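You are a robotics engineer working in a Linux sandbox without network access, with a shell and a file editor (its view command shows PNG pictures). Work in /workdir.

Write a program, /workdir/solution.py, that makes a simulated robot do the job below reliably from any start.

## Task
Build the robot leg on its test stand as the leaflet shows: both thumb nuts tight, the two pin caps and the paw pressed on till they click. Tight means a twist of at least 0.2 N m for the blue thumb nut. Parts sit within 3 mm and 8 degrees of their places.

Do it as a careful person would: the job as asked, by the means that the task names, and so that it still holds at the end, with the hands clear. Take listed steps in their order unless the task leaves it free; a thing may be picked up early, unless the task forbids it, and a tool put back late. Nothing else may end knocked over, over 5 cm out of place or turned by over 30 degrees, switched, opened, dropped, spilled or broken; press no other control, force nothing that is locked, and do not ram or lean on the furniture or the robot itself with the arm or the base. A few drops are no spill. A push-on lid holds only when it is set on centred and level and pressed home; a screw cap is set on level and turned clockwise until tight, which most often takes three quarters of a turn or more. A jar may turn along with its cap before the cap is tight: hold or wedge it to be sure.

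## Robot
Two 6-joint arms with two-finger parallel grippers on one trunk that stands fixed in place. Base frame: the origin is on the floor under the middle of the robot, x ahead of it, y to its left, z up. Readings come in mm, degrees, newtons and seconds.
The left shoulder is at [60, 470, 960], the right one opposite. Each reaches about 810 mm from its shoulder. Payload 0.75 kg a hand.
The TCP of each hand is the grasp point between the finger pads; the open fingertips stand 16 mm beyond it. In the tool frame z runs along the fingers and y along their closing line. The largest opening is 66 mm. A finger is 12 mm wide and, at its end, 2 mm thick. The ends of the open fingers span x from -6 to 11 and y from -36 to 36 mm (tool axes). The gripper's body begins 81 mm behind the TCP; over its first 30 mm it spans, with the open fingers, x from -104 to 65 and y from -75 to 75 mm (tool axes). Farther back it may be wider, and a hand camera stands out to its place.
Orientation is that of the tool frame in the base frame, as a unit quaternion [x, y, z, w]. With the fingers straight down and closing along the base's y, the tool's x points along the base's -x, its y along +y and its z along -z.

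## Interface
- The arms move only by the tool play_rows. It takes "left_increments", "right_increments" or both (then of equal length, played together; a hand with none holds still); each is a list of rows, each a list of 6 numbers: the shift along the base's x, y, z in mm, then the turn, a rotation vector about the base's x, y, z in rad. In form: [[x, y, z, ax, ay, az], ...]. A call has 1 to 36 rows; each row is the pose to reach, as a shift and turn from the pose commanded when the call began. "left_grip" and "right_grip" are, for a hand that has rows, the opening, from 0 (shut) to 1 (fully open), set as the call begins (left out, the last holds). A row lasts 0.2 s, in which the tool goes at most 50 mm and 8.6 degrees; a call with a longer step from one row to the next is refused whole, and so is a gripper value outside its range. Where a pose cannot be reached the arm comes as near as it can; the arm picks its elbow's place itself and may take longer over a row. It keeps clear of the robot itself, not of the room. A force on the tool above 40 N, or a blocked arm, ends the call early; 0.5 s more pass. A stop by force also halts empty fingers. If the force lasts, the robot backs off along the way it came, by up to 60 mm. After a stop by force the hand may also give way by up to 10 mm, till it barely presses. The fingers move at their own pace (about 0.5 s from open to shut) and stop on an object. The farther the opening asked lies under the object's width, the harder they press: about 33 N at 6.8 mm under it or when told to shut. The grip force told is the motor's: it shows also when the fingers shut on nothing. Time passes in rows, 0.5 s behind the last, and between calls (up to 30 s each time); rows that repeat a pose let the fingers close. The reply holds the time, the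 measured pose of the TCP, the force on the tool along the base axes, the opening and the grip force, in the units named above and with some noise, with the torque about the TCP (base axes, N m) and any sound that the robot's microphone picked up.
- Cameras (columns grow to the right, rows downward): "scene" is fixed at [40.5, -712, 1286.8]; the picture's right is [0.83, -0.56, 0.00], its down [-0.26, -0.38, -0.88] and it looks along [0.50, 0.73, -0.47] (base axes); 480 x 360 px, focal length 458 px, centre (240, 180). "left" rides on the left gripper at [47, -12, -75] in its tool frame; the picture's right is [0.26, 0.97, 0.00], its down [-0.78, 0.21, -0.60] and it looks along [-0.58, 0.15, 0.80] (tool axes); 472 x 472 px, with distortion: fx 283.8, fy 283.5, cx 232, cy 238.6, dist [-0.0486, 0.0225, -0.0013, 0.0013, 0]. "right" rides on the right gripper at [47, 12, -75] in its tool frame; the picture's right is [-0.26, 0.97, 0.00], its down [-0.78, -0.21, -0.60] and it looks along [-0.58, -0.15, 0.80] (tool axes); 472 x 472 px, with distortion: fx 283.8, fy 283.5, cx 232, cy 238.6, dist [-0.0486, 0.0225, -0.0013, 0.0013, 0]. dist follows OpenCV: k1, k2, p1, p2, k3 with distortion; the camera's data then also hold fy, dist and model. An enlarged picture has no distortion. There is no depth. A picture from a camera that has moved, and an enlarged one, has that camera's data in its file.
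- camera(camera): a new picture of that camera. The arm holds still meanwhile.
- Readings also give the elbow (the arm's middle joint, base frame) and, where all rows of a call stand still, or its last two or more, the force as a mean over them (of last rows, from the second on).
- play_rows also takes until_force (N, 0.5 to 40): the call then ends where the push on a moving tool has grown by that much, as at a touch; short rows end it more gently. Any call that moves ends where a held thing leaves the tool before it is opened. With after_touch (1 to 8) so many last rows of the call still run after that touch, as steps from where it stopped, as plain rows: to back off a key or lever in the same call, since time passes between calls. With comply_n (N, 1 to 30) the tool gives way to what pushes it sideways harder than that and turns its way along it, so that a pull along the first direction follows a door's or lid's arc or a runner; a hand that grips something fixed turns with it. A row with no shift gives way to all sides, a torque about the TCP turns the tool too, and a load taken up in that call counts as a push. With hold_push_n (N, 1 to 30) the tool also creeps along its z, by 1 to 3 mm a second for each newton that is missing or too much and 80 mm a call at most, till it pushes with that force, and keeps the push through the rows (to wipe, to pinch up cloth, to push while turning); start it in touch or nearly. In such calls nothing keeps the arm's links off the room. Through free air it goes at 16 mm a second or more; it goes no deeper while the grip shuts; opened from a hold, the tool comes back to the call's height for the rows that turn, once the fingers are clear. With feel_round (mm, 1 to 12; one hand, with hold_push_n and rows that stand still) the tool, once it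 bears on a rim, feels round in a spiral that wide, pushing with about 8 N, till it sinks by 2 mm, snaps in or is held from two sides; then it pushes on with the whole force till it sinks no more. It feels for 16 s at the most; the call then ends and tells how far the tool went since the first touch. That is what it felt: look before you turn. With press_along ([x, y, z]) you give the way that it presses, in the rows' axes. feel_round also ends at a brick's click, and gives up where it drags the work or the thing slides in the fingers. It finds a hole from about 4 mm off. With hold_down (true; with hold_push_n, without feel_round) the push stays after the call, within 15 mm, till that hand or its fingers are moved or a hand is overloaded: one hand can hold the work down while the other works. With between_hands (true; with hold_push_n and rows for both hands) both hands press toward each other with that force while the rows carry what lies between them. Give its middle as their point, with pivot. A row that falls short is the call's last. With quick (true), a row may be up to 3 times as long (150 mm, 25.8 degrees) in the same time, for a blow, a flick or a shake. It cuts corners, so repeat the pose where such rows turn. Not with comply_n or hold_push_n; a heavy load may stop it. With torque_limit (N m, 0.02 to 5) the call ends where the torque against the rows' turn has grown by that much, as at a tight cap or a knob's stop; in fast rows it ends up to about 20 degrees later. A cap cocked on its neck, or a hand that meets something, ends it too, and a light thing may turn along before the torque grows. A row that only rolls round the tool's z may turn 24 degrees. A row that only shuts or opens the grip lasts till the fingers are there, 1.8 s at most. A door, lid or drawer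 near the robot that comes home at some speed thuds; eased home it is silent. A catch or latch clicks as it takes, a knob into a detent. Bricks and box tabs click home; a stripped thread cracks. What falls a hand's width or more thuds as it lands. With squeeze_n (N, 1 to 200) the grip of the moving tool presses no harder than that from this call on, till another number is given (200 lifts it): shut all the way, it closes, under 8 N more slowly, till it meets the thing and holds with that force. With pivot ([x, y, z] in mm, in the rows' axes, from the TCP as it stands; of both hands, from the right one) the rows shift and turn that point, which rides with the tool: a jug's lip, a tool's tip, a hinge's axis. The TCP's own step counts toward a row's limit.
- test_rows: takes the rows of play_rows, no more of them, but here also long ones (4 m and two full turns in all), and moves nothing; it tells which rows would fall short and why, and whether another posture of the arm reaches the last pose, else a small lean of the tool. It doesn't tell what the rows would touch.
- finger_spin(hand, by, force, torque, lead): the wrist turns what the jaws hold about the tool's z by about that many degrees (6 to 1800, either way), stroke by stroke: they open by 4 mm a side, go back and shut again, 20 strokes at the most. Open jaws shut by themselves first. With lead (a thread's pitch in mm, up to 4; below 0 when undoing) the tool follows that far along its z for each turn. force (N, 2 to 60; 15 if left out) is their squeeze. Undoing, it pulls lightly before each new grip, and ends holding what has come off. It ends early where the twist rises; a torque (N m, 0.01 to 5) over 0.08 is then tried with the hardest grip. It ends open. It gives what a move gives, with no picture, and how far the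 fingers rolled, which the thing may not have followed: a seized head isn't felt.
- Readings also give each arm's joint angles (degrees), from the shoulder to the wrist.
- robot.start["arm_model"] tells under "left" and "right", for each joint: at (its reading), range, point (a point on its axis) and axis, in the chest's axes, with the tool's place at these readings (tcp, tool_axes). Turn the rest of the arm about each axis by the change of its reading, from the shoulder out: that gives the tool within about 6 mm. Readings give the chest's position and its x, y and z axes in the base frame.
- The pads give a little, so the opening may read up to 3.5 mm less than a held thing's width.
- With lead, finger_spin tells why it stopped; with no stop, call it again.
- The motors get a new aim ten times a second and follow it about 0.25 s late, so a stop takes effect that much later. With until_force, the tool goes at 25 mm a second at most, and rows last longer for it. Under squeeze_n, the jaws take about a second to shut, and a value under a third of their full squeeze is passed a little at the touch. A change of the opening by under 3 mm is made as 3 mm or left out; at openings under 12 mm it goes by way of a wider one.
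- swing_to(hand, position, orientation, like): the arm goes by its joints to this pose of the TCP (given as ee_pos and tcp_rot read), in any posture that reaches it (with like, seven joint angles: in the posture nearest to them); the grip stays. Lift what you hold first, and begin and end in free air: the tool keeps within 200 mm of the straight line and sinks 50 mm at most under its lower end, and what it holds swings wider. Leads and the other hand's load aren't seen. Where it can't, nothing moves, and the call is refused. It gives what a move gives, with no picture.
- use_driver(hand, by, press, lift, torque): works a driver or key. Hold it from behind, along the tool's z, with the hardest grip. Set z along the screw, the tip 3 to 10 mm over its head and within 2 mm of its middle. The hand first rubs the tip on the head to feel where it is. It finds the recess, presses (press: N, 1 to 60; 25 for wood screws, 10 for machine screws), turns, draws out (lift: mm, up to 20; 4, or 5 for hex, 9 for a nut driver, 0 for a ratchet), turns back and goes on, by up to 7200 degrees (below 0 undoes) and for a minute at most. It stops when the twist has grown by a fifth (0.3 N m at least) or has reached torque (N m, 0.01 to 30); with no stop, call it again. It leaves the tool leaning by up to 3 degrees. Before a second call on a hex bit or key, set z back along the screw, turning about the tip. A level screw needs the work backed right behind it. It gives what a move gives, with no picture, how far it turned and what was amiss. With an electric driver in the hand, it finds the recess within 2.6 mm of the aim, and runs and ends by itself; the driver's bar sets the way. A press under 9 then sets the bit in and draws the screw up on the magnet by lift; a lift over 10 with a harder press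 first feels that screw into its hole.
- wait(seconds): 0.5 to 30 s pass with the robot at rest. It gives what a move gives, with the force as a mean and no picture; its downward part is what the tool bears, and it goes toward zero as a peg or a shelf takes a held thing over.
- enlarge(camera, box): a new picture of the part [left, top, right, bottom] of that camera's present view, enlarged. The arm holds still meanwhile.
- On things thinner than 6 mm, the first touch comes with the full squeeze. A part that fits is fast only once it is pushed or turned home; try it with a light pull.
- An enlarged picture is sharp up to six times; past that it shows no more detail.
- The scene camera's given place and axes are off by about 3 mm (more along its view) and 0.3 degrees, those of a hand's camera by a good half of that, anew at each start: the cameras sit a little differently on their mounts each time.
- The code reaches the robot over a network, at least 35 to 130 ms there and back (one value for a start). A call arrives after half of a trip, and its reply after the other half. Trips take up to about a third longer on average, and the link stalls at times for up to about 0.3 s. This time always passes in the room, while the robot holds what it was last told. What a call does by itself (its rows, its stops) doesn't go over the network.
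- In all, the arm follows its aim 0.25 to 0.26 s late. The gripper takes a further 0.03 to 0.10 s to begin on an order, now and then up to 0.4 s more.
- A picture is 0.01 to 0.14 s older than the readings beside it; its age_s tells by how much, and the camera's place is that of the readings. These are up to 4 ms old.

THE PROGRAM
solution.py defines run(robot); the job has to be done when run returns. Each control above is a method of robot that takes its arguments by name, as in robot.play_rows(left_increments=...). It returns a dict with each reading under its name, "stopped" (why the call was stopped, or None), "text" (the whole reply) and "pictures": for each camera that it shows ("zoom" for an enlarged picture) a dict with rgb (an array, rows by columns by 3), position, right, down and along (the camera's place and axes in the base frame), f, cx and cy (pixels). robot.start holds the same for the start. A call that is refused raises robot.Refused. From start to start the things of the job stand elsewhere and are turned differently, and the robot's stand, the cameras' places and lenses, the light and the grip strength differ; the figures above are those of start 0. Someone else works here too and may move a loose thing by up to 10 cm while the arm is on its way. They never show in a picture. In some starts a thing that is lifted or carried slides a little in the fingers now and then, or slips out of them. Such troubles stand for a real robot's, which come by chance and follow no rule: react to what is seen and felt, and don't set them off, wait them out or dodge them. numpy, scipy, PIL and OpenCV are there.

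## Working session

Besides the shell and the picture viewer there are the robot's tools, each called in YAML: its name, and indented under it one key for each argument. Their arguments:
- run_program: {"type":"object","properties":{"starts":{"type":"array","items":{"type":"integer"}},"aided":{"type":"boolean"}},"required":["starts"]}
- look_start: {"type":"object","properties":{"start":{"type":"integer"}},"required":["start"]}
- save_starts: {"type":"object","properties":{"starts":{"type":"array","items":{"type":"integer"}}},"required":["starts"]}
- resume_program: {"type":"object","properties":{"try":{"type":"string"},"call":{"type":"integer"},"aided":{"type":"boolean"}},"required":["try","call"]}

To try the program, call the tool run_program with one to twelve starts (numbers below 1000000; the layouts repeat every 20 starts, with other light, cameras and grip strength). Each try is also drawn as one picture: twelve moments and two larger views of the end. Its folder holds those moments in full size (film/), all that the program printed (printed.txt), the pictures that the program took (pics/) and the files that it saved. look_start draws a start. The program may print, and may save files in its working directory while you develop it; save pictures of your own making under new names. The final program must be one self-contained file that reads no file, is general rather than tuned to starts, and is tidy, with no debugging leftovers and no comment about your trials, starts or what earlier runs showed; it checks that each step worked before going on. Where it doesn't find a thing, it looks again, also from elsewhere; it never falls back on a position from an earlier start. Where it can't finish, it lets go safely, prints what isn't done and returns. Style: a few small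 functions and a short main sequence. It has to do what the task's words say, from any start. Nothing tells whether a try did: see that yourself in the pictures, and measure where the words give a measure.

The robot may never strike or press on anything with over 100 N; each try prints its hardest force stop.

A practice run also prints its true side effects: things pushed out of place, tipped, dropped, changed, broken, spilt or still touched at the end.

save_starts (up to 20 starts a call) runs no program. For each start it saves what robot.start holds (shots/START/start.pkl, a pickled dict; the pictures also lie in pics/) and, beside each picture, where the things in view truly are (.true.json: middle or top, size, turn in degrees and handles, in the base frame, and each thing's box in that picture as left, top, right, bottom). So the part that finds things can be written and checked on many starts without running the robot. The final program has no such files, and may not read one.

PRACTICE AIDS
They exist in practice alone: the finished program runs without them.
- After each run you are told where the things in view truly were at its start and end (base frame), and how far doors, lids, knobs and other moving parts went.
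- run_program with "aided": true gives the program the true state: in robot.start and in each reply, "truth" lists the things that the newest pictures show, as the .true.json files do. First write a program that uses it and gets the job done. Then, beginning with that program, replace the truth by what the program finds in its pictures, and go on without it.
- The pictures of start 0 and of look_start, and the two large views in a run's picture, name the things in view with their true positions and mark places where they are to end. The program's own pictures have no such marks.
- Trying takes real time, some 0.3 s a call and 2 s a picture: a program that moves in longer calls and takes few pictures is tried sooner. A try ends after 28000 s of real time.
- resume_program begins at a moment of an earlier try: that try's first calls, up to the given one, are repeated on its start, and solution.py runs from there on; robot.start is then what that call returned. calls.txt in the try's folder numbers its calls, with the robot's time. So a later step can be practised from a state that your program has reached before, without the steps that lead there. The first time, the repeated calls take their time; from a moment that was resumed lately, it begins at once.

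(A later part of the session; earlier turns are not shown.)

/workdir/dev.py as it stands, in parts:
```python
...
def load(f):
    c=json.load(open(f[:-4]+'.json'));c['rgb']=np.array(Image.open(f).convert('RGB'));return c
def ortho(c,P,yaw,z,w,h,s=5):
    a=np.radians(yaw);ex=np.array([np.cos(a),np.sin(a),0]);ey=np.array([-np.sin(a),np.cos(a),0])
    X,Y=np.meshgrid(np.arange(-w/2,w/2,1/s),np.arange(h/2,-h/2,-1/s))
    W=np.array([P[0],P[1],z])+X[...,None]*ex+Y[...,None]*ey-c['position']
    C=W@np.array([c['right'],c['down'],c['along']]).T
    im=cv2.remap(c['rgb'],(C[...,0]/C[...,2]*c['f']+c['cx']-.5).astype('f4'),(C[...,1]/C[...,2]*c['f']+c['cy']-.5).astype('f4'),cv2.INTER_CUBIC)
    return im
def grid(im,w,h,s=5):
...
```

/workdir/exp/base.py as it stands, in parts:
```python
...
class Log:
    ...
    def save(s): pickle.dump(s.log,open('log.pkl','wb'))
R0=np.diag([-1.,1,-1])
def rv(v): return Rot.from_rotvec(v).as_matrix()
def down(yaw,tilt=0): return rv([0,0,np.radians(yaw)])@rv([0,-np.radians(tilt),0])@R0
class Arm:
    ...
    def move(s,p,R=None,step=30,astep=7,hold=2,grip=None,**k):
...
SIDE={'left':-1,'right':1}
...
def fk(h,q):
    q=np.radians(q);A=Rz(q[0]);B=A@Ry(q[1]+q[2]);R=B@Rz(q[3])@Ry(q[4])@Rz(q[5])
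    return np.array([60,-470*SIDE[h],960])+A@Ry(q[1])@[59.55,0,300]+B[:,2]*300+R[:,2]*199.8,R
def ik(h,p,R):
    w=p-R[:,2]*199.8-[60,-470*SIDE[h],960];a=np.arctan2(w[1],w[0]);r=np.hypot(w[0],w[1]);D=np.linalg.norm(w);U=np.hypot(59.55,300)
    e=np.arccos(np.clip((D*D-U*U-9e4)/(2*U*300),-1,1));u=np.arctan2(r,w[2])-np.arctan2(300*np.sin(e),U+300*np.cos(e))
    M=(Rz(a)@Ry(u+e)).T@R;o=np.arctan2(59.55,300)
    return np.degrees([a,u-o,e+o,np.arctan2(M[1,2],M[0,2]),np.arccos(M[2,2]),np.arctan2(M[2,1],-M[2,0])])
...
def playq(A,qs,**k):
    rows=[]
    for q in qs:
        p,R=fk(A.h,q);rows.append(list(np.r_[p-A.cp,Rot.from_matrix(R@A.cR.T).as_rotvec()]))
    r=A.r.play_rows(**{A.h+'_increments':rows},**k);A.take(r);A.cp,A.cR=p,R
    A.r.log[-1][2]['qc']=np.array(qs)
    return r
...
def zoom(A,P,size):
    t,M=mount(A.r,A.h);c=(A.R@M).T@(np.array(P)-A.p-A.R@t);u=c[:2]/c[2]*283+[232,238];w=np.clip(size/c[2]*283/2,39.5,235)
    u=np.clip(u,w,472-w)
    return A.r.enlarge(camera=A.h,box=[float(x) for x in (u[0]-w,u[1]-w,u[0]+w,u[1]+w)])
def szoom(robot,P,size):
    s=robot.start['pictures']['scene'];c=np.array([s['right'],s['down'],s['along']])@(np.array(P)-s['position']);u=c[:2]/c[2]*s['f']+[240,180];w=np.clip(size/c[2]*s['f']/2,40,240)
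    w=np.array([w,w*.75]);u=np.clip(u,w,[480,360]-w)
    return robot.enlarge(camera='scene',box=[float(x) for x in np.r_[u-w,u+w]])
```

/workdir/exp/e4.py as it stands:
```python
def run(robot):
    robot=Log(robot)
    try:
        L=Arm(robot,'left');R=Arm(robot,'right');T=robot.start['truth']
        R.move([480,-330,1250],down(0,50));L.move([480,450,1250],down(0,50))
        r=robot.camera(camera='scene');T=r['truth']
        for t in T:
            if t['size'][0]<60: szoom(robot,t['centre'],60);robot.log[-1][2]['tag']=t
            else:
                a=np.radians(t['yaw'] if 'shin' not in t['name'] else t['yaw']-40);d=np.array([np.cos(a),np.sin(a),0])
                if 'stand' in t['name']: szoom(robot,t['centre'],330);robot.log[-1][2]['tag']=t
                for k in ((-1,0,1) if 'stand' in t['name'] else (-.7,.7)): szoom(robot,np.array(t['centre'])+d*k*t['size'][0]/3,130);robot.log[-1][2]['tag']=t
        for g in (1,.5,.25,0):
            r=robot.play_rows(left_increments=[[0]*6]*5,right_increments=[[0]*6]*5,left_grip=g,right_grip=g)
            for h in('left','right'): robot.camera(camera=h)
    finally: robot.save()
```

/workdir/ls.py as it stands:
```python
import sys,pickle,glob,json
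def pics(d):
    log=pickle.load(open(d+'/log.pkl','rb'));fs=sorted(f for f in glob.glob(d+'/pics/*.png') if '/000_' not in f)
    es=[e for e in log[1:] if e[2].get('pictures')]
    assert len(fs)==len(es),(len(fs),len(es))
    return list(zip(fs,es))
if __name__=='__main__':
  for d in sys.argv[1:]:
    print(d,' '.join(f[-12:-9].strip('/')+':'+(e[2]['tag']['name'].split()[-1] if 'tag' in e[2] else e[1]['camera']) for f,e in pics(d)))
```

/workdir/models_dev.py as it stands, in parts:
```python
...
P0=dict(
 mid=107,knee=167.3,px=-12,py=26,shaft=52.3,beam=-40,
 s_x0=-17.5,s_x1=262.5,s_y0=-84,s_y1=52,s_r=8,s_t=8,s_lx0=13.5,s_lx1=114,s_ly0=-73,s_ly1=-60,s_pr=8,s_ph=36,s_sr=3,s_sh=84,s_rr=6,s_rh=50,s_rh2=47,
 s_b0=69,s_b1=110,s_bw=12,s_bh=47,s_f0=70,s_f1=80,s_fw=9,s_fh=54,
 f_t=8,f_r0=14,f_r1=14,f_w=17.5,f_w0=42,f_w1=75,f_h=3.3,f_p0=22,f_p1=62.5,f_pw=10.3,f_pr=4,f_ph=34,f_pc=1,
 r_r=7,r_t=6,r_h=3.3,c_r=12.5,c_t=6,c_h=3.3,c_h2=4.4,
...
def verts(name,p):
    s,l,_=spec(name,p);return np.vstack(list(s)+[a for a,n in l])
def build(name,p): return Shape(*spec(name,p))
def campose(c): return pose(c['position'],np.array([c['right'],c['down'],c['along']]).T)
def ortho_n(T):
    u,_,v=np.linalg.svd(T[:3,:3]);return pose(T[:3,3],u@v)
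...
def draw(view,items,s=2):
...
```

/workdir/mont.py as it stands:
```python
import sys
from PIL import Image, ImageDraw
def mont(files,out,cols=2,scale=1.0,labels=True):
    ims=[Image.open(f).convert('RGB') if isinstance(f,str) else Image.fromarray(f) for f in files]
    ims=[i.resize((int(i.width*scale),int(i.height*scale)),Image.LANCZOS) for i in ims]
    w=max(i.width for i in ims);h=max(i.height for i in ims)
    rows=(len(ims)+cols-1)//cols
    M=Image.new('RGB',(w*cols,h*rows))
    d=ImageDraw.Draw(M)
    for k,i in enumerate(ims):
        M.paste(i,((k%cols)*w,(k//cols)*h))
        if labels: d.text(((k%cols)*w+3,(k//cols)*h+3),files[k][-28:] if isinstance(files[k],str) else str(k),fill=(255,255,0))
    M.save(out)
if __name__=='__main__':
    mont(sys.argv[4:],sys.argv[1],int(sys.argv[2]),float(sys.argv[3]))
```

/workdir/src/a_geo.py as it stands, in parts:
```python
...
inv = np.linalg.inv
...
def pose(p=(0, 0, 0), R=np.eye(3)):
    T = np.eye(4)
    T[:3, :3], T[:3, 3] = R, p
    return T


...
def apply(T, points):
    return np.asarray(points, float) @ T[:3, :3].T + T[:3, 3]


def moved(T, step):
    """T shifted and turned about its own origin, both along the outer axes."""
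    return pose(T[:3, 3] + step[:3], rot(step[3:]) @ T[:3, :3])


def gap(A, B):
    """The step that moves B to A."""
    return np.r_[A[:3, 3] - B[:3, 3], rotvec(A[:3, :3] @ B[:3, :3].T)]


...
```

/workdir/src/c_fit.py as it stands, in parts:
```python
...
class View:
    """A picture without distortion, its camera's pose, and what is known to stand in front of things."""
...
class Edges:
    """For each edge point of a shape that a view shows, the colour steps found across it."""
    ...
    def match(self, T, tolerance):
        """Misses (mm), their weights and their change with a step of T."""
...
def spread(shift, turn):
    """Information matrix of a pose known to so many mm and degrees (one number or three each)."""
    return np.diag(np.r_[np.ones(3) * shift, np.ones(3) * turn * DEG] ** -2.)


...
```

View /workdir/v/a.png

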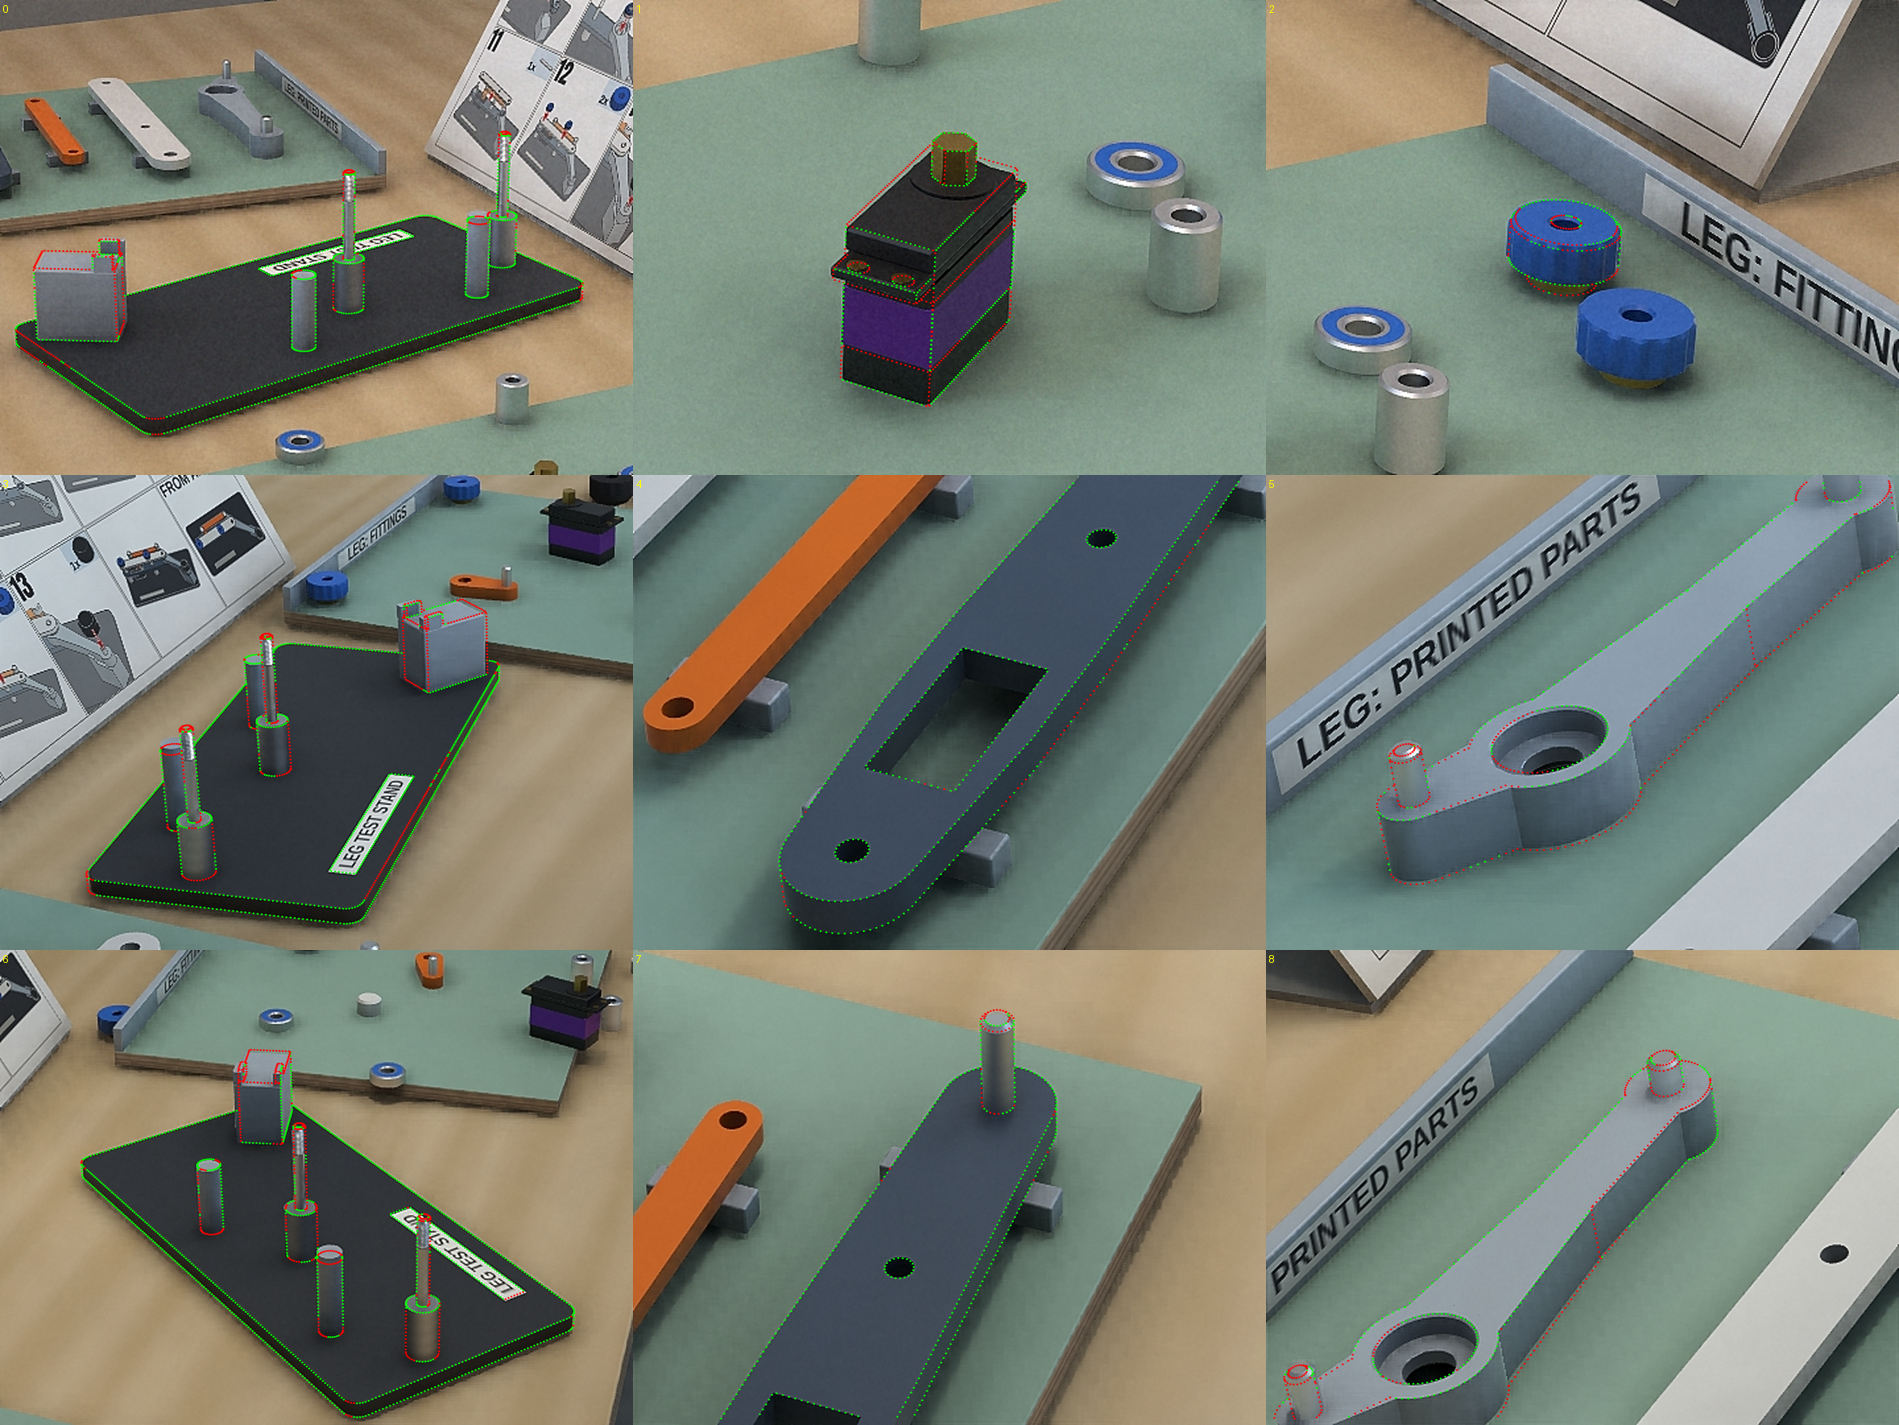

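```bash
cd /workdir; cat > exp/e5.py <<'EOF'
def run(robot):
    robot=Log(robot)
    try:
        L=Arm(robot,'left');R=Arm(robot,'right');T=robot.start['truth']
        R.move([480,-330,1250],down(0,50));L.move([480,450,1250],down(0,50))
        D={t['name'].split()[-1]:t for t in T}
        lb=(np.array(D['frame']['centre'])+D['shin']['centre'])/2
        rb=np.mean([t['centre'] for t in T if t['size'][0]<60],axis=0)
        for P,s in [(lb,400),(rb,480),(D['stand']['centre'],330),((720,60,850),520)]: szoom(robot,P,s)
        for t in T:
            if t['size'][0]<60: szoom(robot,t['centre'],60)
        rng=np.random.default_rng(1)
        def survey(A,targets):
            for P,size,zlo in targets:
                for tries in range(200):
                    az=np.degrees(np.arctan2(P[1]+470*SIDE[A.h],P[0]-60))
                    Rt=rv([0,0,np.radians(az+rng.uniform(-140,140))])@rv(np.r_[rng.uniform(-.3,.3),rng.uniform(-.5,.5),0])@R0
                    p=np.array(P)-(Rt@[-.3,0,.95])*rng.uniform(100,280)-Rt@[47,0,-75]
                    q=ik(A.h,p,Rt)
                    if np.linalg.norm(fk(A.h,q)[0]-p)<1 and q[2]>25 and q[1]<66 and 15<q[4]<120 and abs(q[5])<165 and p[2]>zlo and p[0]<540 and p[0]>250: break
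                else: continue
                q0=ik(A.h,A.cp,A.cR);n=int(np.abs(q-q0).sum()/7)+1
                qs=[q0+(q-q0)*(i+1)/n for i in range(n)]+[q]*2
                for k in range(0,len(qs),36): playq(A,qs[k:k+36])
                r=robot.enlarge(camera=A.h,box=[0,0,472,472]);zoom(A,P,size)
        L.move([380,300,1000],down(0))
        s=D['stand'];a=np.radians(s['yaw']);d=np.array([np.cos(a),np.sin(a),0])
        survey(L,[(np.array(s['centre'])+d*k,160,890) for k in np.linspace(-100,110,14)]+[(D[n]['centre'],170,850) for n in ['frame','rod','cover','shin']*3])
        L.move([380,400,1050],down(0));R.move([380,-250,1000],down(0))
        survey(R,[(t['centre'],70,860) for t in T if t['size'][0]<60]*2)
    finally: robot.save()
EOF
cat exp/base.py exp/e5.py > solution.py
```

```text
(no output)
```

run_program:
  starts: [7,11,3]
  aided: true

```text
start 7: the program ran to its end; ended at 371 s after 178 calls; force stops 0; side effects: none; picture: runs/008_start7/film.png
truly, at the start (base frame, mm): leg test stand middle [391.0, 108.0, 782.0], turned -86.0 degrees; dark thigh frame middle [303.0, 396.0, 776.0], turned -90.0 degrees; purple knee servo middle [384.0, -127.0, 773.0], turned -29.0 degrees; orange crank middle [314.0, -86.0, 761.0], turned 137.0 degrees; small knee bearing middle [268.0, 11.0, 743.0], turned -171.0 degrees; small knee bearing middle [368.0, -196.0, 754.0], turned -126.0 degrees; pale shin middle [493.0, 393.0, 765.0], turned -50.0 degrees; orange link rod middle [361.0, 395.0, 762.0], turned -90.0 degrees; aluminium spacer middle [279.0, -256.0, 761.0], turned -25.0 degrees; aluminium spacer middle [261.0, -25.0, 750.0], turned -109.0 degrees; white thigh cover middle [417.0, 396.0, 762.0], turned -90.0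 degrees; white pin cap middle [443.0, -128.0, 756.0], turned 104.0 degrees; white pin cap middle [348.0, -309.0, 756.0], turned -106.0 degrees; blue thumb nut middle [501.0, -107.0, 758.0], turned -102.0 degrees; blue thumb nut middle [477.0, -303.0, 758.0], turned -90.0 degrees; black rubber paw middle [275.0, -301.0, 760.0], turned 73.0 degrees
truly, at the end (base frame, mm): leg test stand middle [391.0, 108.0, 782.0], turned -86.0 degrees; dark thigh frame middle [303.0, 396.0, 776.0], turned -90.0 degrees; purple knee servo middle [384.0, -127.0, 773.0], turned -29.0 degrees; orange crank middle [314.0, -86.0, 761.0], turned 137.0 degrees; small knee bearing middle [268.0, 11.0, 743.0], turned -171.0 degrees; small knee bearing middle [368.0, -196.0, 754.0], turned -126.0 degrees; pale shin middle [493.0, 393.0, 765.0], turned -50.0 degrees; orange link rod middle [361.0, 395.0, 762.0], turned -90.0 degrees; aluminium spacer middle [279.0, -256.0, 761.0], turned -25.0 degrees; aluminium spacer middle [261.0, -25.0, 750.0], turned -109.0 degrees; white thigh cover middle [417.0, 396.0, 762.0], turned -90.0 degrees; white pin cap middle [443.0, -128.0, 756.0], turned 104.0 degrees; white pin cap middle [348.0, -309.0, 756.0], turned -106.0 degrees; blue thumb nut middle [501.0, -107.0, 758.0], turned -102.0 degrees; blue thumb nut middle [477.0, -303.0, 758.0], turned -90.0 degrees; black rubber paw middle [275.0, -301.0, 760.0], turned 73.0 degrees

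start 11: the program ran to its end; ended at 351 s after 177 calls; force stops 0; side effects: none; picture: runs/008_start11/film.png
truly, at the start (base frame, mm): leg test stand middle [487.0, 150.0, 782.0], turned -82.0 degrees; dark thigh frame middle [353.0, 446.0, 776.0], turned -90.0 degrees; purple knee servo middle [453.0, -172.0, 773.0], turned -12.0 degrees; orange crank middle [489.0, -87.0, 761.0], turned 67.0 degrees; small knee bearing middle [328.0, 22.0, 743.0], turned -86.0 degrees; small knee bearing middle [378.0, -213.0, 754.0], turned 119.0 degrees; pale shin middle [543.0, 443.0, 765.0], turned -50.0 degrees; orange link rod middle [411.0, 445.0, 762.0], turned -90.0 degrees; aluminium spacer middle [371.0, -84.0, 761.0], turned -66.0 degrees; aluminium spacer middle [483.0, -214.0, 761.0], turned 140.0 degrees; white thigh cover middle [467.0, 446.0, 762.0], turned -90.0 degrees; white pin cap middle [323.0, -99.0, 756.0], turned 33.0 degrees; white pin cap middle [305.0, -253.0, 745.0], turned 89.0 degrees; blue thumb nut middle [576.0, -44.0, 758.0], turned -15.0 degrees; blue thumb nut middle [569.0, -243.0, 758.0], turned 138.0 degrees; black rubber paw middle [480.0, -312.0, 749.0], turned 94.0 degrees
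truly, at the end (base frame, mm): leg test stand middle [487.0, 150.0, 782.0], turned -82.0 degrees; dark thigh frame middle [353.0, 446.0, 776.0], turned -90.0 degrees; purple knee servo middle [453.0, -172.0, 773.0], turned -12.0 degrees; orange crank middle [489.0, -87.0, 761.0], turned 67.0 degrees; small knee bearing middle [328.0, 22.0, 743.0], turned -86.0 degrees; small knee bearing middle [378.0, -213.0, 754.0], turned 119.0 degrees; pale shin middle [543.0, 443.0, 765.0], turned -50.0 degrees; orange link rod middle [411.0, 445.0, 762.0], turned -90.0 degrees; aluminium spacer middle [371.0, -84.0, 761.0], turned -66.0 degrees; aluminium spacer middle [483.0, -214.0, 761.0], turned 140.0 degrees; white thigh cover middle [467.0, 446.0, 762.0], turned -90.0 degrees; white pin cap middle [323.0, -99.0, 756.0], turned 33.0 degrees; blue thumb nut middle [576.0, -44.0, 758.0], turned -15.0 degrees; blue thumb nut middle [569.0, -243.0, 758.0], turned 138.0 degrees; black rubber paw middle [480.0, -312.0, 749.0], turned 94.0 degrees; leg fittings board middle [455.0, -145.0, 753.0], turned -90.0 degrees

start 3: the program ran to its end; ended at 354 s after 175 calls; force stops 0; side effects: none; picture: runs/008_start3/film.png
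truly, at the start (base frame, mm): leg test stand middle [471.0, 170.0, 782.0], turned -172.0 degrees; dark thigh frame middle [399.0, 452.0, 776.0], turned -98.0 degrees; purple knee servo middle [530.0, -200.0, 773.0], turned 37.0 degrees; orange crank middle [397.0, 26.0, 750.0], turned 58.0 degrees; small knee bearing middle [360.0, -189.0, 750.0], turned 119.0 degrees; small knee bearing middle [367.0, -146.0, 754.0], turned 7.0 degrees; pale shin middle [587.0, 423.0, 765.0], turned -58.0 degrees; orange link rod middle [457.0, 443.0, 762.0], turned -98.0 degrees; aluminium spacer middle [485.0, -67.0, 761.0], turned -133.0 degrees; aluminium spacer middle [419.0, -126.0, 761.0], turned -116.0 degrees; white thigh cover middle [512.0, 436.0, 762.0], turned -98.0 degrees; white pin cap middle [372.0, -81.0, 756.0], turned -44.0 degrees; white pin cap middle [552.0, -251.0, 756.0], turned 32.0 degrees; blue thumb nut middle [622.0, -84.0, 758.0], turned 91.0 degrees; blue thumb nut middle [610.0, -249.0, 758.0], turned -4.0 degrees; black rubber paw middle [370.0, -250.0, 760.0], turned 135.0 degrees
truly, at the end (base frame, mm): leg test stand middle [471.0, 170.0, 782.0], turned -172.0 degrees; dark thigh frame middle [399.0, 452.0, 776.0], turned -98.0 degrees; purple knee servo middle [530.0, -200.0, 773.0], turned 37.0 degrees; orange crank middle [397.0, 26.0, 750.0], turned 58.0 degrees; small knee bearing middle [360.0, -189.0, 750.0], turned 119.0 degrees; small knee bearing middle [367.0, -146.0, 754.0], turned 7.0 degrees; pale shin middle [587.0, 423.0, 765.0], turned -58.0 degrees; orange link rod middle [457.0, 443.0, 762.0], turned -98.0 degrees; aluminium spacer middle [485.0, -67.0, 761.0], turned -133.0 degrees; aluminium spacer middle [419.0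, -126.0, 761.0], turned -116.0 degrees; white thigh cover middle [512.0, 436.0, 762.0], turned -98.0 degrees; white pin cap middle [372.0, -81.0, 756.0], turned -44.0 degrees; white pin cap middle [552.0, -251.0, 756.0], turned 32.0 degrees; blue thumb nut middle [622.0, -84.0, 758.0], turned 91.0 degrees; blue thumb nut middle [610.0, -249.0, 758.0], turned -4.0 degrees; black rubber paw middle [370.0, -250.0, 760.0], turned 135.0 degrees
```

```bash
cd /workdir; ls runs; python3 - <<'EOF'
from dev import *
d=sorted(glob.glob('runs/*_start7'))[-1]
P=pics(d);print(len(P))
T={t['name'].split()[-1]:t for t in pickle.load(open(d+'/log.pkl','rb'))[0][2]['truth']}
a=grid(ortho(load(P[0][0]),T['frame']['centre'],T['frame']['yaw'],751,500,500,2),500,500,2)[:700,150:850]
b=grid(ortho(load(P[1][0]),[400,-200],0,751,400,400,2),400,400,2)
mont([a,b,load(P[3][0])['rgb']],'v/a.png',3,.8)
EOF
```

```text
002_start0
003_start0
004_start0
005_start0
006_start18
007_start11
007_start13
007_start2
008_start11
008_start3
008_start7
111
```

View /workdir/v/a.png

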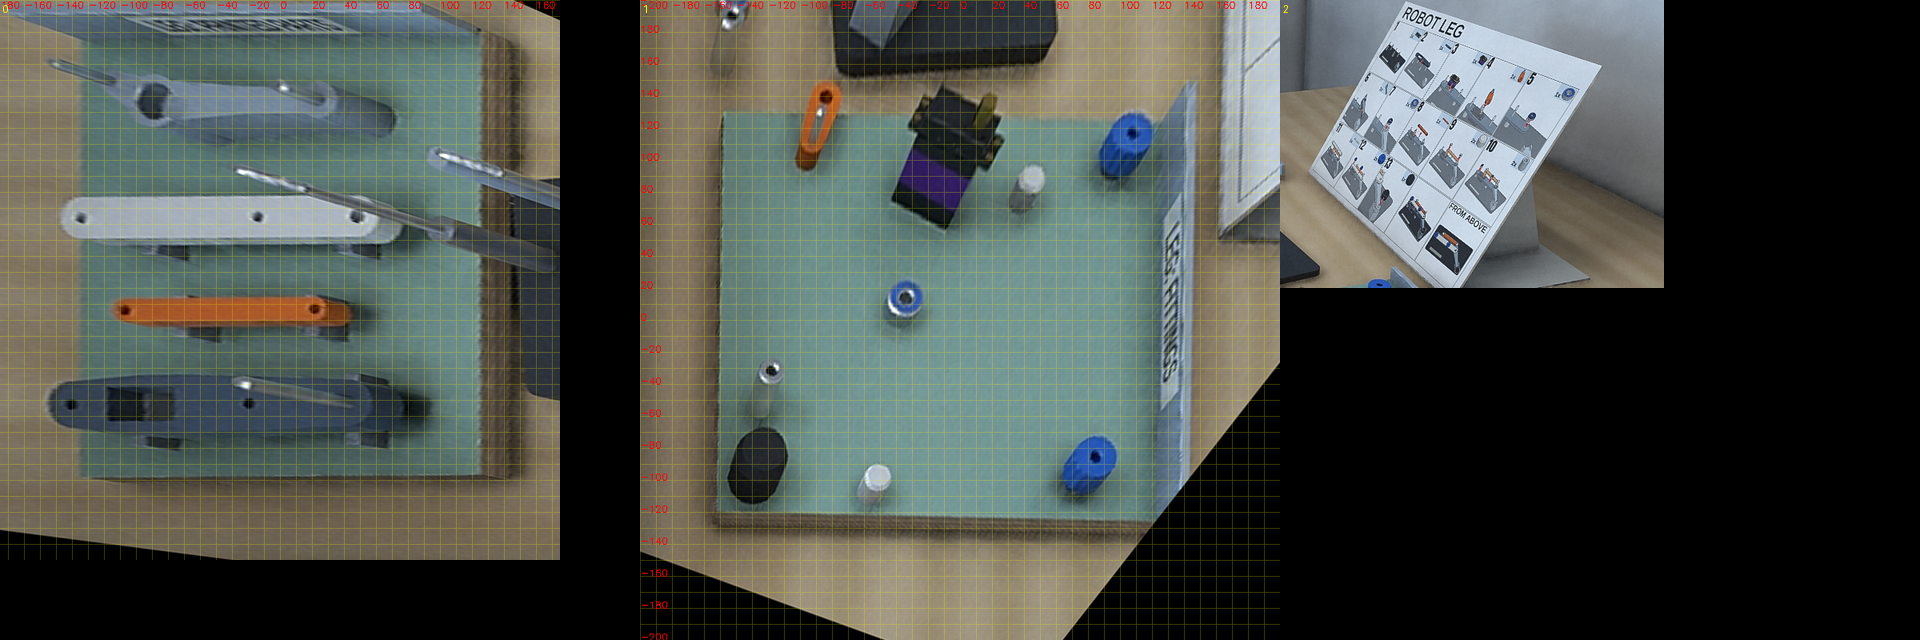

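```bash
cd /workdir; python3 - <<'EOF'
from dev import *
from models_dev import *
d='runs/007_start11/pics/'
M=np.array([(0.2565,0.9665,0),(-0.7755,0.206,-0.5965),(-0.577,0.153,0.8025)]);t=np.array([47,-12.6,-75.5])
def side(f,y,s=6):
    c=load(f);Xg,Zg=np.meshgrid(np.arange(-40,40,1/s),np.arange(-80,25,1/s))
    C=(np.stack([Xg,Xg*0+y,Zg],-1)-t)@M.T
    u,_=cv2.projectPoints(C.reshape(-1,3),np.zeros(3),np.zeros(3),np.array([[c['f'],0,c['cx']-.5],[0,c['fy'],c['cy']-.5],[0,0,1]]),np.array(c['dist']))
    im=cv2.remap((255*(c['rgb']/255.)**.45).astype('u1'),u.reshape(*Xg.shape,2).astype('f4'),None,cv2.INTER_CUBIC)
    o=im.copy()
    for x in range(-40,40,10): cv2.line(o,((x+40)*s,0),((x+40)*s,999),(255,255,0));cv2.putText(o,str(x),((x+40)*s,10),0,.4,(255,0,0))
    for z in range(-80,25,10): cv2.line(o,(0,(z+80)*s),(999,(z+80)*s),(255,255,0));cv2.putText(o,str(z),(0,(z+80)*s),0,.4,(255,0,0))
    return (o*.4+im*.6).astype('u1')
log=pickle.load(open('runs/007_start11/log.pkl','rb'));print([r['left_opening'] for n,k,r in log if n=='play_rows'])
mont([side(d+'029_left.png',33),side(d+'029_left.png',-33),side(d+'033_left.png',16.5),side(d+'036_left.png',8.25)],'v/a.png',4,1)
EOF
```

```text
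[66.1, 66.1, 66.1, 32.9, 16.9, 0.0]
```

View /workdir/v/a.png

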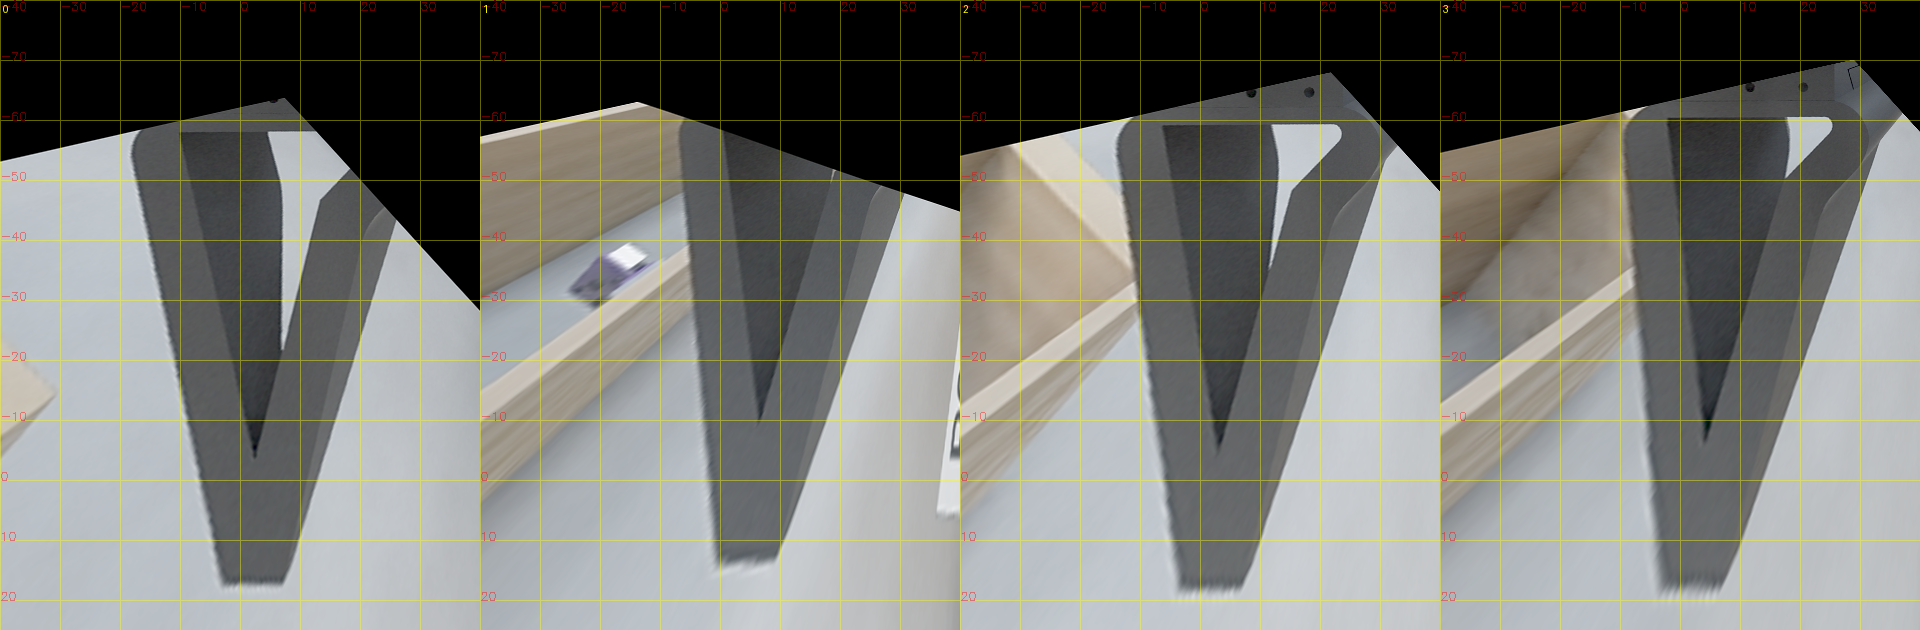

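```bash
cd /workdir; cat >> models_dev.py <<'EOF'
P0.update(L_x=125,L_y=140,R_x=125,R_y=140,L_rw=5,R_rw=5,g_z=16,g_x0=-2.5,g_x1=8,g_t=2,g_X0=-20,g_X1=18,g_Y0=3,g_Y1=25,g_wx=2.5,g_wz=-5,g_w0=-11,g_w1=11,g_y=0)
_spec=spec
def spec(name,p):
    g=type('G',(),p)
    if name.startswith('finger'):
        s=1 if name[-1]=='+' else -1
        yy=lambda z:g.g_y+g.g_Y0*(g.g_z-z)/(g.g_z+45)
        pts=np.array([(x,y+g.g_y,g.g_z) for x in(g.g_x0,g.g_x1) for y in(0,g.g_t)]+[(x,y+g.g_y,-45) for x in(g.g_X0,g.g_X1) for y in(g.g_Y0,g.g_Y1)])
        win=np.array([(g.g_wx,yy(g.g_wz),g.g_wz),(g.g_w0,yy(-44),-44),(g.g_w1,yy(-44),-44)])
        return [pts*[1,s,1]],[(win*[1,s,1],-s*Y)],1.
    return _spec(name,p)
def undist(c):
    if 'dist' not in c: return c
    K=np.array([[c['f'],0,c['cx']-.5],[0,c['fy'],c['cy']-.5],[0,0,1]]);K2=K.copy();K2[1,1]=c['f']
    return dict(c,rgb=cv2.undistort(c['rgb'],K,np.array(c['dist']),None,K2))
def MOUNT(h):
    s=1 if h=='left' else -1
    return ortho_n(pose((47,-12.6*s,-75.5),np.array([(0.2565*s,0.9665,0),(-0.7755,0.206*s,-0.5965),(-0.577,0.153*s,0.8025)]).T))
def bundle(p,free,cams,insts,obs,reaches,pri=1.,fixed={},most=500):
    """cams: {key:[T,prior,T0]} insts: {key:[name,T,prior,T0]} obs: [(view,camkey,[instkeys],offset)]"""
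    p=dict(p);p0=dict(p);ci={k:len(free)+6*i for i,k in enumerate(cams)};ii={k:len(free)+6*len(cams)+6*i for i,k in enumerate(insts)};N=len(free)+6*len(cams)+6*len(insts)
    for reach in reaches:
        names={v[0] for v in insts.values()};S={n:build(n,p) for n in names};D={}
        for n in names:
            v0=verts(n,p);dv=[(j,(verts(n,{**p,k:p[k]+.01})-v0)/.01) for j,k in enumerate(free)];dv=[(j,d) for j,d in dv if abs(d).max()>1e-6];s=S[n]
            D[n]=([j for j,d in dv],np.array([d[s.ends[:,0]]*(1-s.share)+d[s.ends[:,1]]*s.share for j,d in dv]).reshape(len(dv),len(s.points),3))
        H=np.zeros((N,N));b=np.zeros(N);sc={}
        for view,ck,iks,scr in obs:
            view.T=cams[ck][0];view.screens=[(a,view.T@T,m) for a,T,m in scr]
            for k in iks:
                n,T=insts[k][:2];e=Edges(view,S[n],T,reach,[(S[insts[j][0]],insts[j][1],.3) for j in iks if j!=k and insts[j][0] not in('L','R')],most)
                if len(e.index)<5: continue
                m,w,J=e.match(T,reach*.35);sc.setdefault(n,[]).extend(w);w=w/np.maximum(reach*.35,1.5/e.scale)**2/2
                js,d=D[n];pts=apply(T,e.local)
                A=np.c_[np.einsum('knj,nj->nk',d[:,e.index],J[:,:3]@T[:3,:3]),J,-J[:,:3],-np.cross(pts-view.T[:3,3],J[:,:3])]
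                ix=np.r_[js,ii[k]+np.arange(6),ci[ck]+np.arange(6)].astype(int)
                H[np.ix_(ix,ix)]+=(A.T*w)@A;b[ix]+=(A.T*w)@m
            view.blurred={}
        for j,k in enumerate(free):
            if k in fixed: H[j,j]+=1e6;b[j]+=1e6*(fixed[k]-p[k])
            else: H[j,j]+=pri;b[j]+=pri*(p0[k]-p[k])
        for k,(T,I,T0) in cams.items(): s=slice(ci[k],ci[k]+6);H[s,s]+=I;b[s]+=I@gap(T0,T)
        for k,(n,T,I,T0) in insts.items(): s=slice(ii[k],ii[k]+6);H[s,s]+=I;b[s]+=I@gap(T0,T)
        x=np.linalg.solve(H,b)*1.3
        for j,k in enumerate(free): p[k]+=x[j]
        for k in cams: cams[k][0]=moved(cams[k][0],x[ci[k]:ci[k]+6])
        for k in insts: insts[k][1]=moved(insts[k][1],x[ii[k]:ii[k]+6])
    C=np.sqrt(np.diag(np.linalg.inv(H)))
    print(' '.join(f'{k}={p[k]:.2f}'+(f'({C[j]:.2f})' if C[j]>.08 else '') for j,k in enumerate(free)));print({n:round(np.mean(w),2) for n,w in sc.items()})
    return p
EOF
cat > fing.py <<'EOF'
from dev import *
from models_dev import *
cams={};insts={};obs=[]
for d in glob.glob('runs/007*'):
    for f,e in pics(d):
        h=e[1]['camera']
        if h=='scene': continue
        log=pickle.load(open(d+'/log.pkl','rb'));o=[r[h+'_opening'] for n,k,r in log if n=='play_rows' and r['time_s']<e[2]['time_s']][-1]
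        if o<20: continue
        c=undist(load(f));cams.setdefault((d,h),[MOUNT(h),spread(1,.2),MOUNT(h)]);ks=[]
        for s,n in((1,'finger+'),(-1,'finger-')):
            T=pose((0,s*o/2,0));insts[f,s]=[n,T,spread([.01,.05,.01],.01),T];ks.append((f,s))
        obs.append((View(c,None),(d,h),ks,[]))
p=bundle(P0,[k for k in P0 if k[:2]=='g_'],cams,insts,obs,[5,5,4,4,3,3,2,2,1,1,1,.5,.5,.5],pri=.1,fixed={'g_z':16})
for k,c in cams.items():
    log=pickle.load(open(k[0]+'/log.pkl','rb'))[0][2];h=k[1]
    G=inv(pose(log[h+'_ee_pos'],Rot.from_quat(log[h+'_tcp_rot']).as_matrix()))@ortho_n(campose(log['pictures'][h]))
    print(k,gap(c[0],c[2])*[1,1,1,57,57,57],gap(G,c[2])*[1,1,1,57,57,57])
mont([draw(v,[(build(insts[k][0],p),insts[k][1]) for k in ks]) for v,ck,ks,_ in obs[:3]],'v/a.png',3,.66)
pickle.dump(p,open('p1.pkl','wb'))
EOF
python3 fing.py
```

```text
Traceback (most recent call last):
  File "/workdir/fing.py", line 8, in <module>
    log=pickle.load(open(d+'/log.pkl','rb'));o=[r[h+'_opening'] for n,k,r in log if n=='play_rows' and r['time_s']<e[2]['time_s']][-1]
                                                                                                                   ~~~~^^^^^^^^^^
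KeyError: 'time_s'
```

View /workdir/v/a.png

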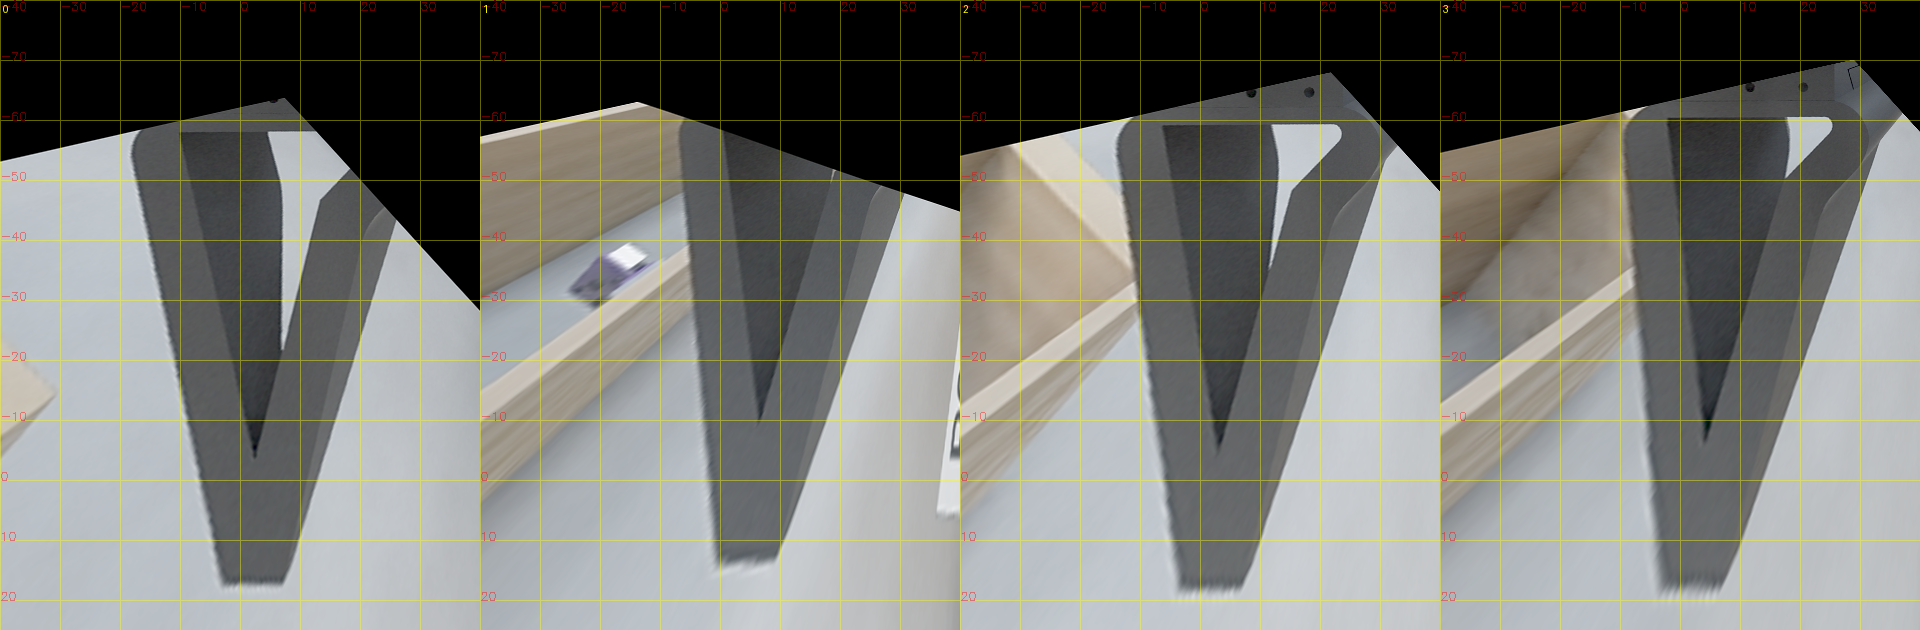

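```bash
cd /workdir; python3 - <<'EOF'
s=open('ls.py').read()
s=s.replace("    es=[e","    last=None\n    for n,k,r in log:\n        if 'left_ee_pos' in r: last=r\n        r['last']=last\n    es=[e")
open('ls.py','w').write(s)
s=open('fing.py').read()
s=s.replace("log=pickle.load(open(d+'/log.pkl','rb'));o=[r[h+'_opening'] for n,k,r in log if n=='play_rows' and r['time_s']<e[2]['time_s']][-1]","o=e[2]['last'][h+'_opening']")
s=s.replace("p=bundle","""for sn in range(0,20,2):
    d=f'shots/{sn}';st=pickle.load(open(d+'/start.pkl','rb'))
    for h in('left','right'):
        cams[d,h]=[MOUNT(h),spread(1,.2),MOUNT(h)];ks=[]
        for s,n in((1,'finger+'),(-1,'finger-')):
            T=pose((0,s*33.05,0));insts[d,h,s]=[n,T,spread([.01,.05,.01],.01),T];ks.append((d,h,s))
        obs.append((View(undist(st['pictures'][h]),None),(d,h),ks,[]))
p=bundle""").replace("log=pickle.load(open(k[0]+'/log.pkl','rb'))[0][2]","log=pickle.load(open(k[0]+'/log.pkl','rb'))[0][2] if 'runs' in k[0] else pickle.load(open(k[0]+'/start.pkl','rb'))")
open('fing.py','w').write(s)
EOF
python3 fing.py
```

```text
g_z=16.00 g_x0=-2.15(0.22) g_x1=7.87(0.21) g_t=-1.28(0.15) g_X0=-22.23(0.25) g_X1=20.26(0.21) g_Y0=3.80(0.16) g_Y1=26.45(0.26) g_wx=2.18(1.49) g_wz=-4.75(2.94) g_w0=-12.20(0.29) g_w1=10.54(0.23) g_y=1.38(0.15)
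{'finger+': np.float64(0.38), 'finger-': np.float64(0.4)}
('runs/007_start2', 'left') [ 0.92 -0.19 -2.27  0.13  0.11 -0.08] [ 0.68 -0.47 -0.01  0.01  0.06  0.01]
('runs/007_start2', 'right') [ 0.33 -1.14 -1.99  0.08 -0.07  0.03] [-0.31  0.21 -0.44 -0.08  0.03  0.05]
('runs/007_start13', 'left') [-1.07  0.7  -0.94 -0.12  0.05 -0.07] [-0.6  -0.23  0.3   0.03 -0.04 -0.07]
('runs/007_start13', 'right') [ 1.08 -0.76 -1.72 -0.14 -0.01  0.08] [ 0.54  0.27 -0.31  0.05 -0.12 -0.05]
('runs/007_start11', 'left') [ 0.44  0.77 -0.67  0.18 -0.1  -0.17] [ 0.    1.07  0.53 -0.06  0.15  0.  ]
('runs/007_start11', 'right') [-1.09  0.23  1.37 -0.09  0.11  0.11] [ 0.34 -0.59 -0.46 -0.06  0.12  0.  ]
('shots/0', 'left') [-1.99 -0.09  0.34  0.24 -0.07 -0.04] [-0.6  -0.23  0.5   0.02  0.05 -0.09]
('shots/0', 'right') [ 0.1   0.38 -1.26 -0.08 -0.04  0.15] [ 0.21  0.22 -0.37 -0.05  0.02 -0.12]
('shots/2', 'left') [ 1.06 -0.14 -2.06  0.13  0.02 -0.07] [ 0.68 -0.47 -0.01  0.01  0.06  0.01]
('shots/2', 'right') [ 0.34 -1.19 -2.    0.05 -0.05  0.02] [-0.31  0.21 -0.44 -0.08  0.03  0.05]
('shots/4', 'left') [ 1.47 -0.33 -2.64  0.11 -0.04 -0.03] [ 0.4   0.67  0.15 -0.09  0.09 -0.01]
('shots/4', 'right') [ 0.3  -0.19 -3.09  0.   -0.17  0.01] [-0.31 -0.44 -0.16 -0.1  -0.   -0.  ]
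('shots/6', 'left') [-0.22  0.46 -0.26  0.04  0.04  0.1 ] [-0.7   0.28  0.17  0.12  0.02  0.04]
('shots/6', 'right') [ 2.16  0.47 -1.14 -0.1   0.03 -0.04] [ 0.27 -0.23 -0.21  0.03 -0.08  0.02]
('shots/8', 'left') [-0.59 -0.7  -3.4   0.07 -0.2   0.04] [ 0.22 -0.69  0.57 -0.02 -0.08  0.03]
('shots/8', 'right') [ 1.51 -0.78 -2.92 -0.01 -0.1   0.1 ] [ 0.23  0.32  0.12 -0.16 -0.04  0.07]
('shots/10', 'left') [-0.73  0.33  1.19  0.2  -0.03 -0.08] [ 0.76  0.77  0.24 -0.12  0.02  0.03]
('shots/10', 'right') [-0.23  1.83 -1.61 -0.09 -0.11 -0.05] [-0.28 -0.63 -0.32 -0.04 -0.08 -0.04]
('shots/12', 'left') [-0.44  1.23 -0.67 -0.05 -0.03  0.09] [-0.13 -0.27  0.1  -0.02  0.03  0.03]
('shots/12', 'right') [-0.93 -0.73 -0.82 -0.1  -0.09  0.08] [ 0.36  0.12 -0.14  0.   -0.04  0.05]
('shots/14', 'left') [-0.52 -0.4  -1.28  0.18 -0.1  -0.27] [-0.73  0.23  0.4   0.03 -0.01 -0.11]
('shots/14', 'right') [ 1.76  0.91 -3.59 -0.11 -0.1   0.04] [ 0.62 -0.28 -0.13 -0.01 -0.09 -0.06]
('shots/16', 'left') [-2.24 -0.01 -0.84  0.08 -0.05  0.1 ] [-0.33 -0.03  0.65  0.03  0.04 -0.01]
('shots/16', 'right') [-1.12 -0.21 -0.23 -0.07 -0.04 -0.1 ] [ 0.62 -0.16 -0.24  0.09 -0.01 -0.1 ]
('shots/18', 'left') [-0.22  0.32  1.28  0.08  0.04  0.01] [ 0.6  -0.28  0.19  0.08 -0.07  0.13]
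('shots/18', 'right') [ 0.11 -0.36 -2.54 -0.   -0.15  0.03] [ 0.11  0.57 -0.17  0.04 -0.12  0.05]
```

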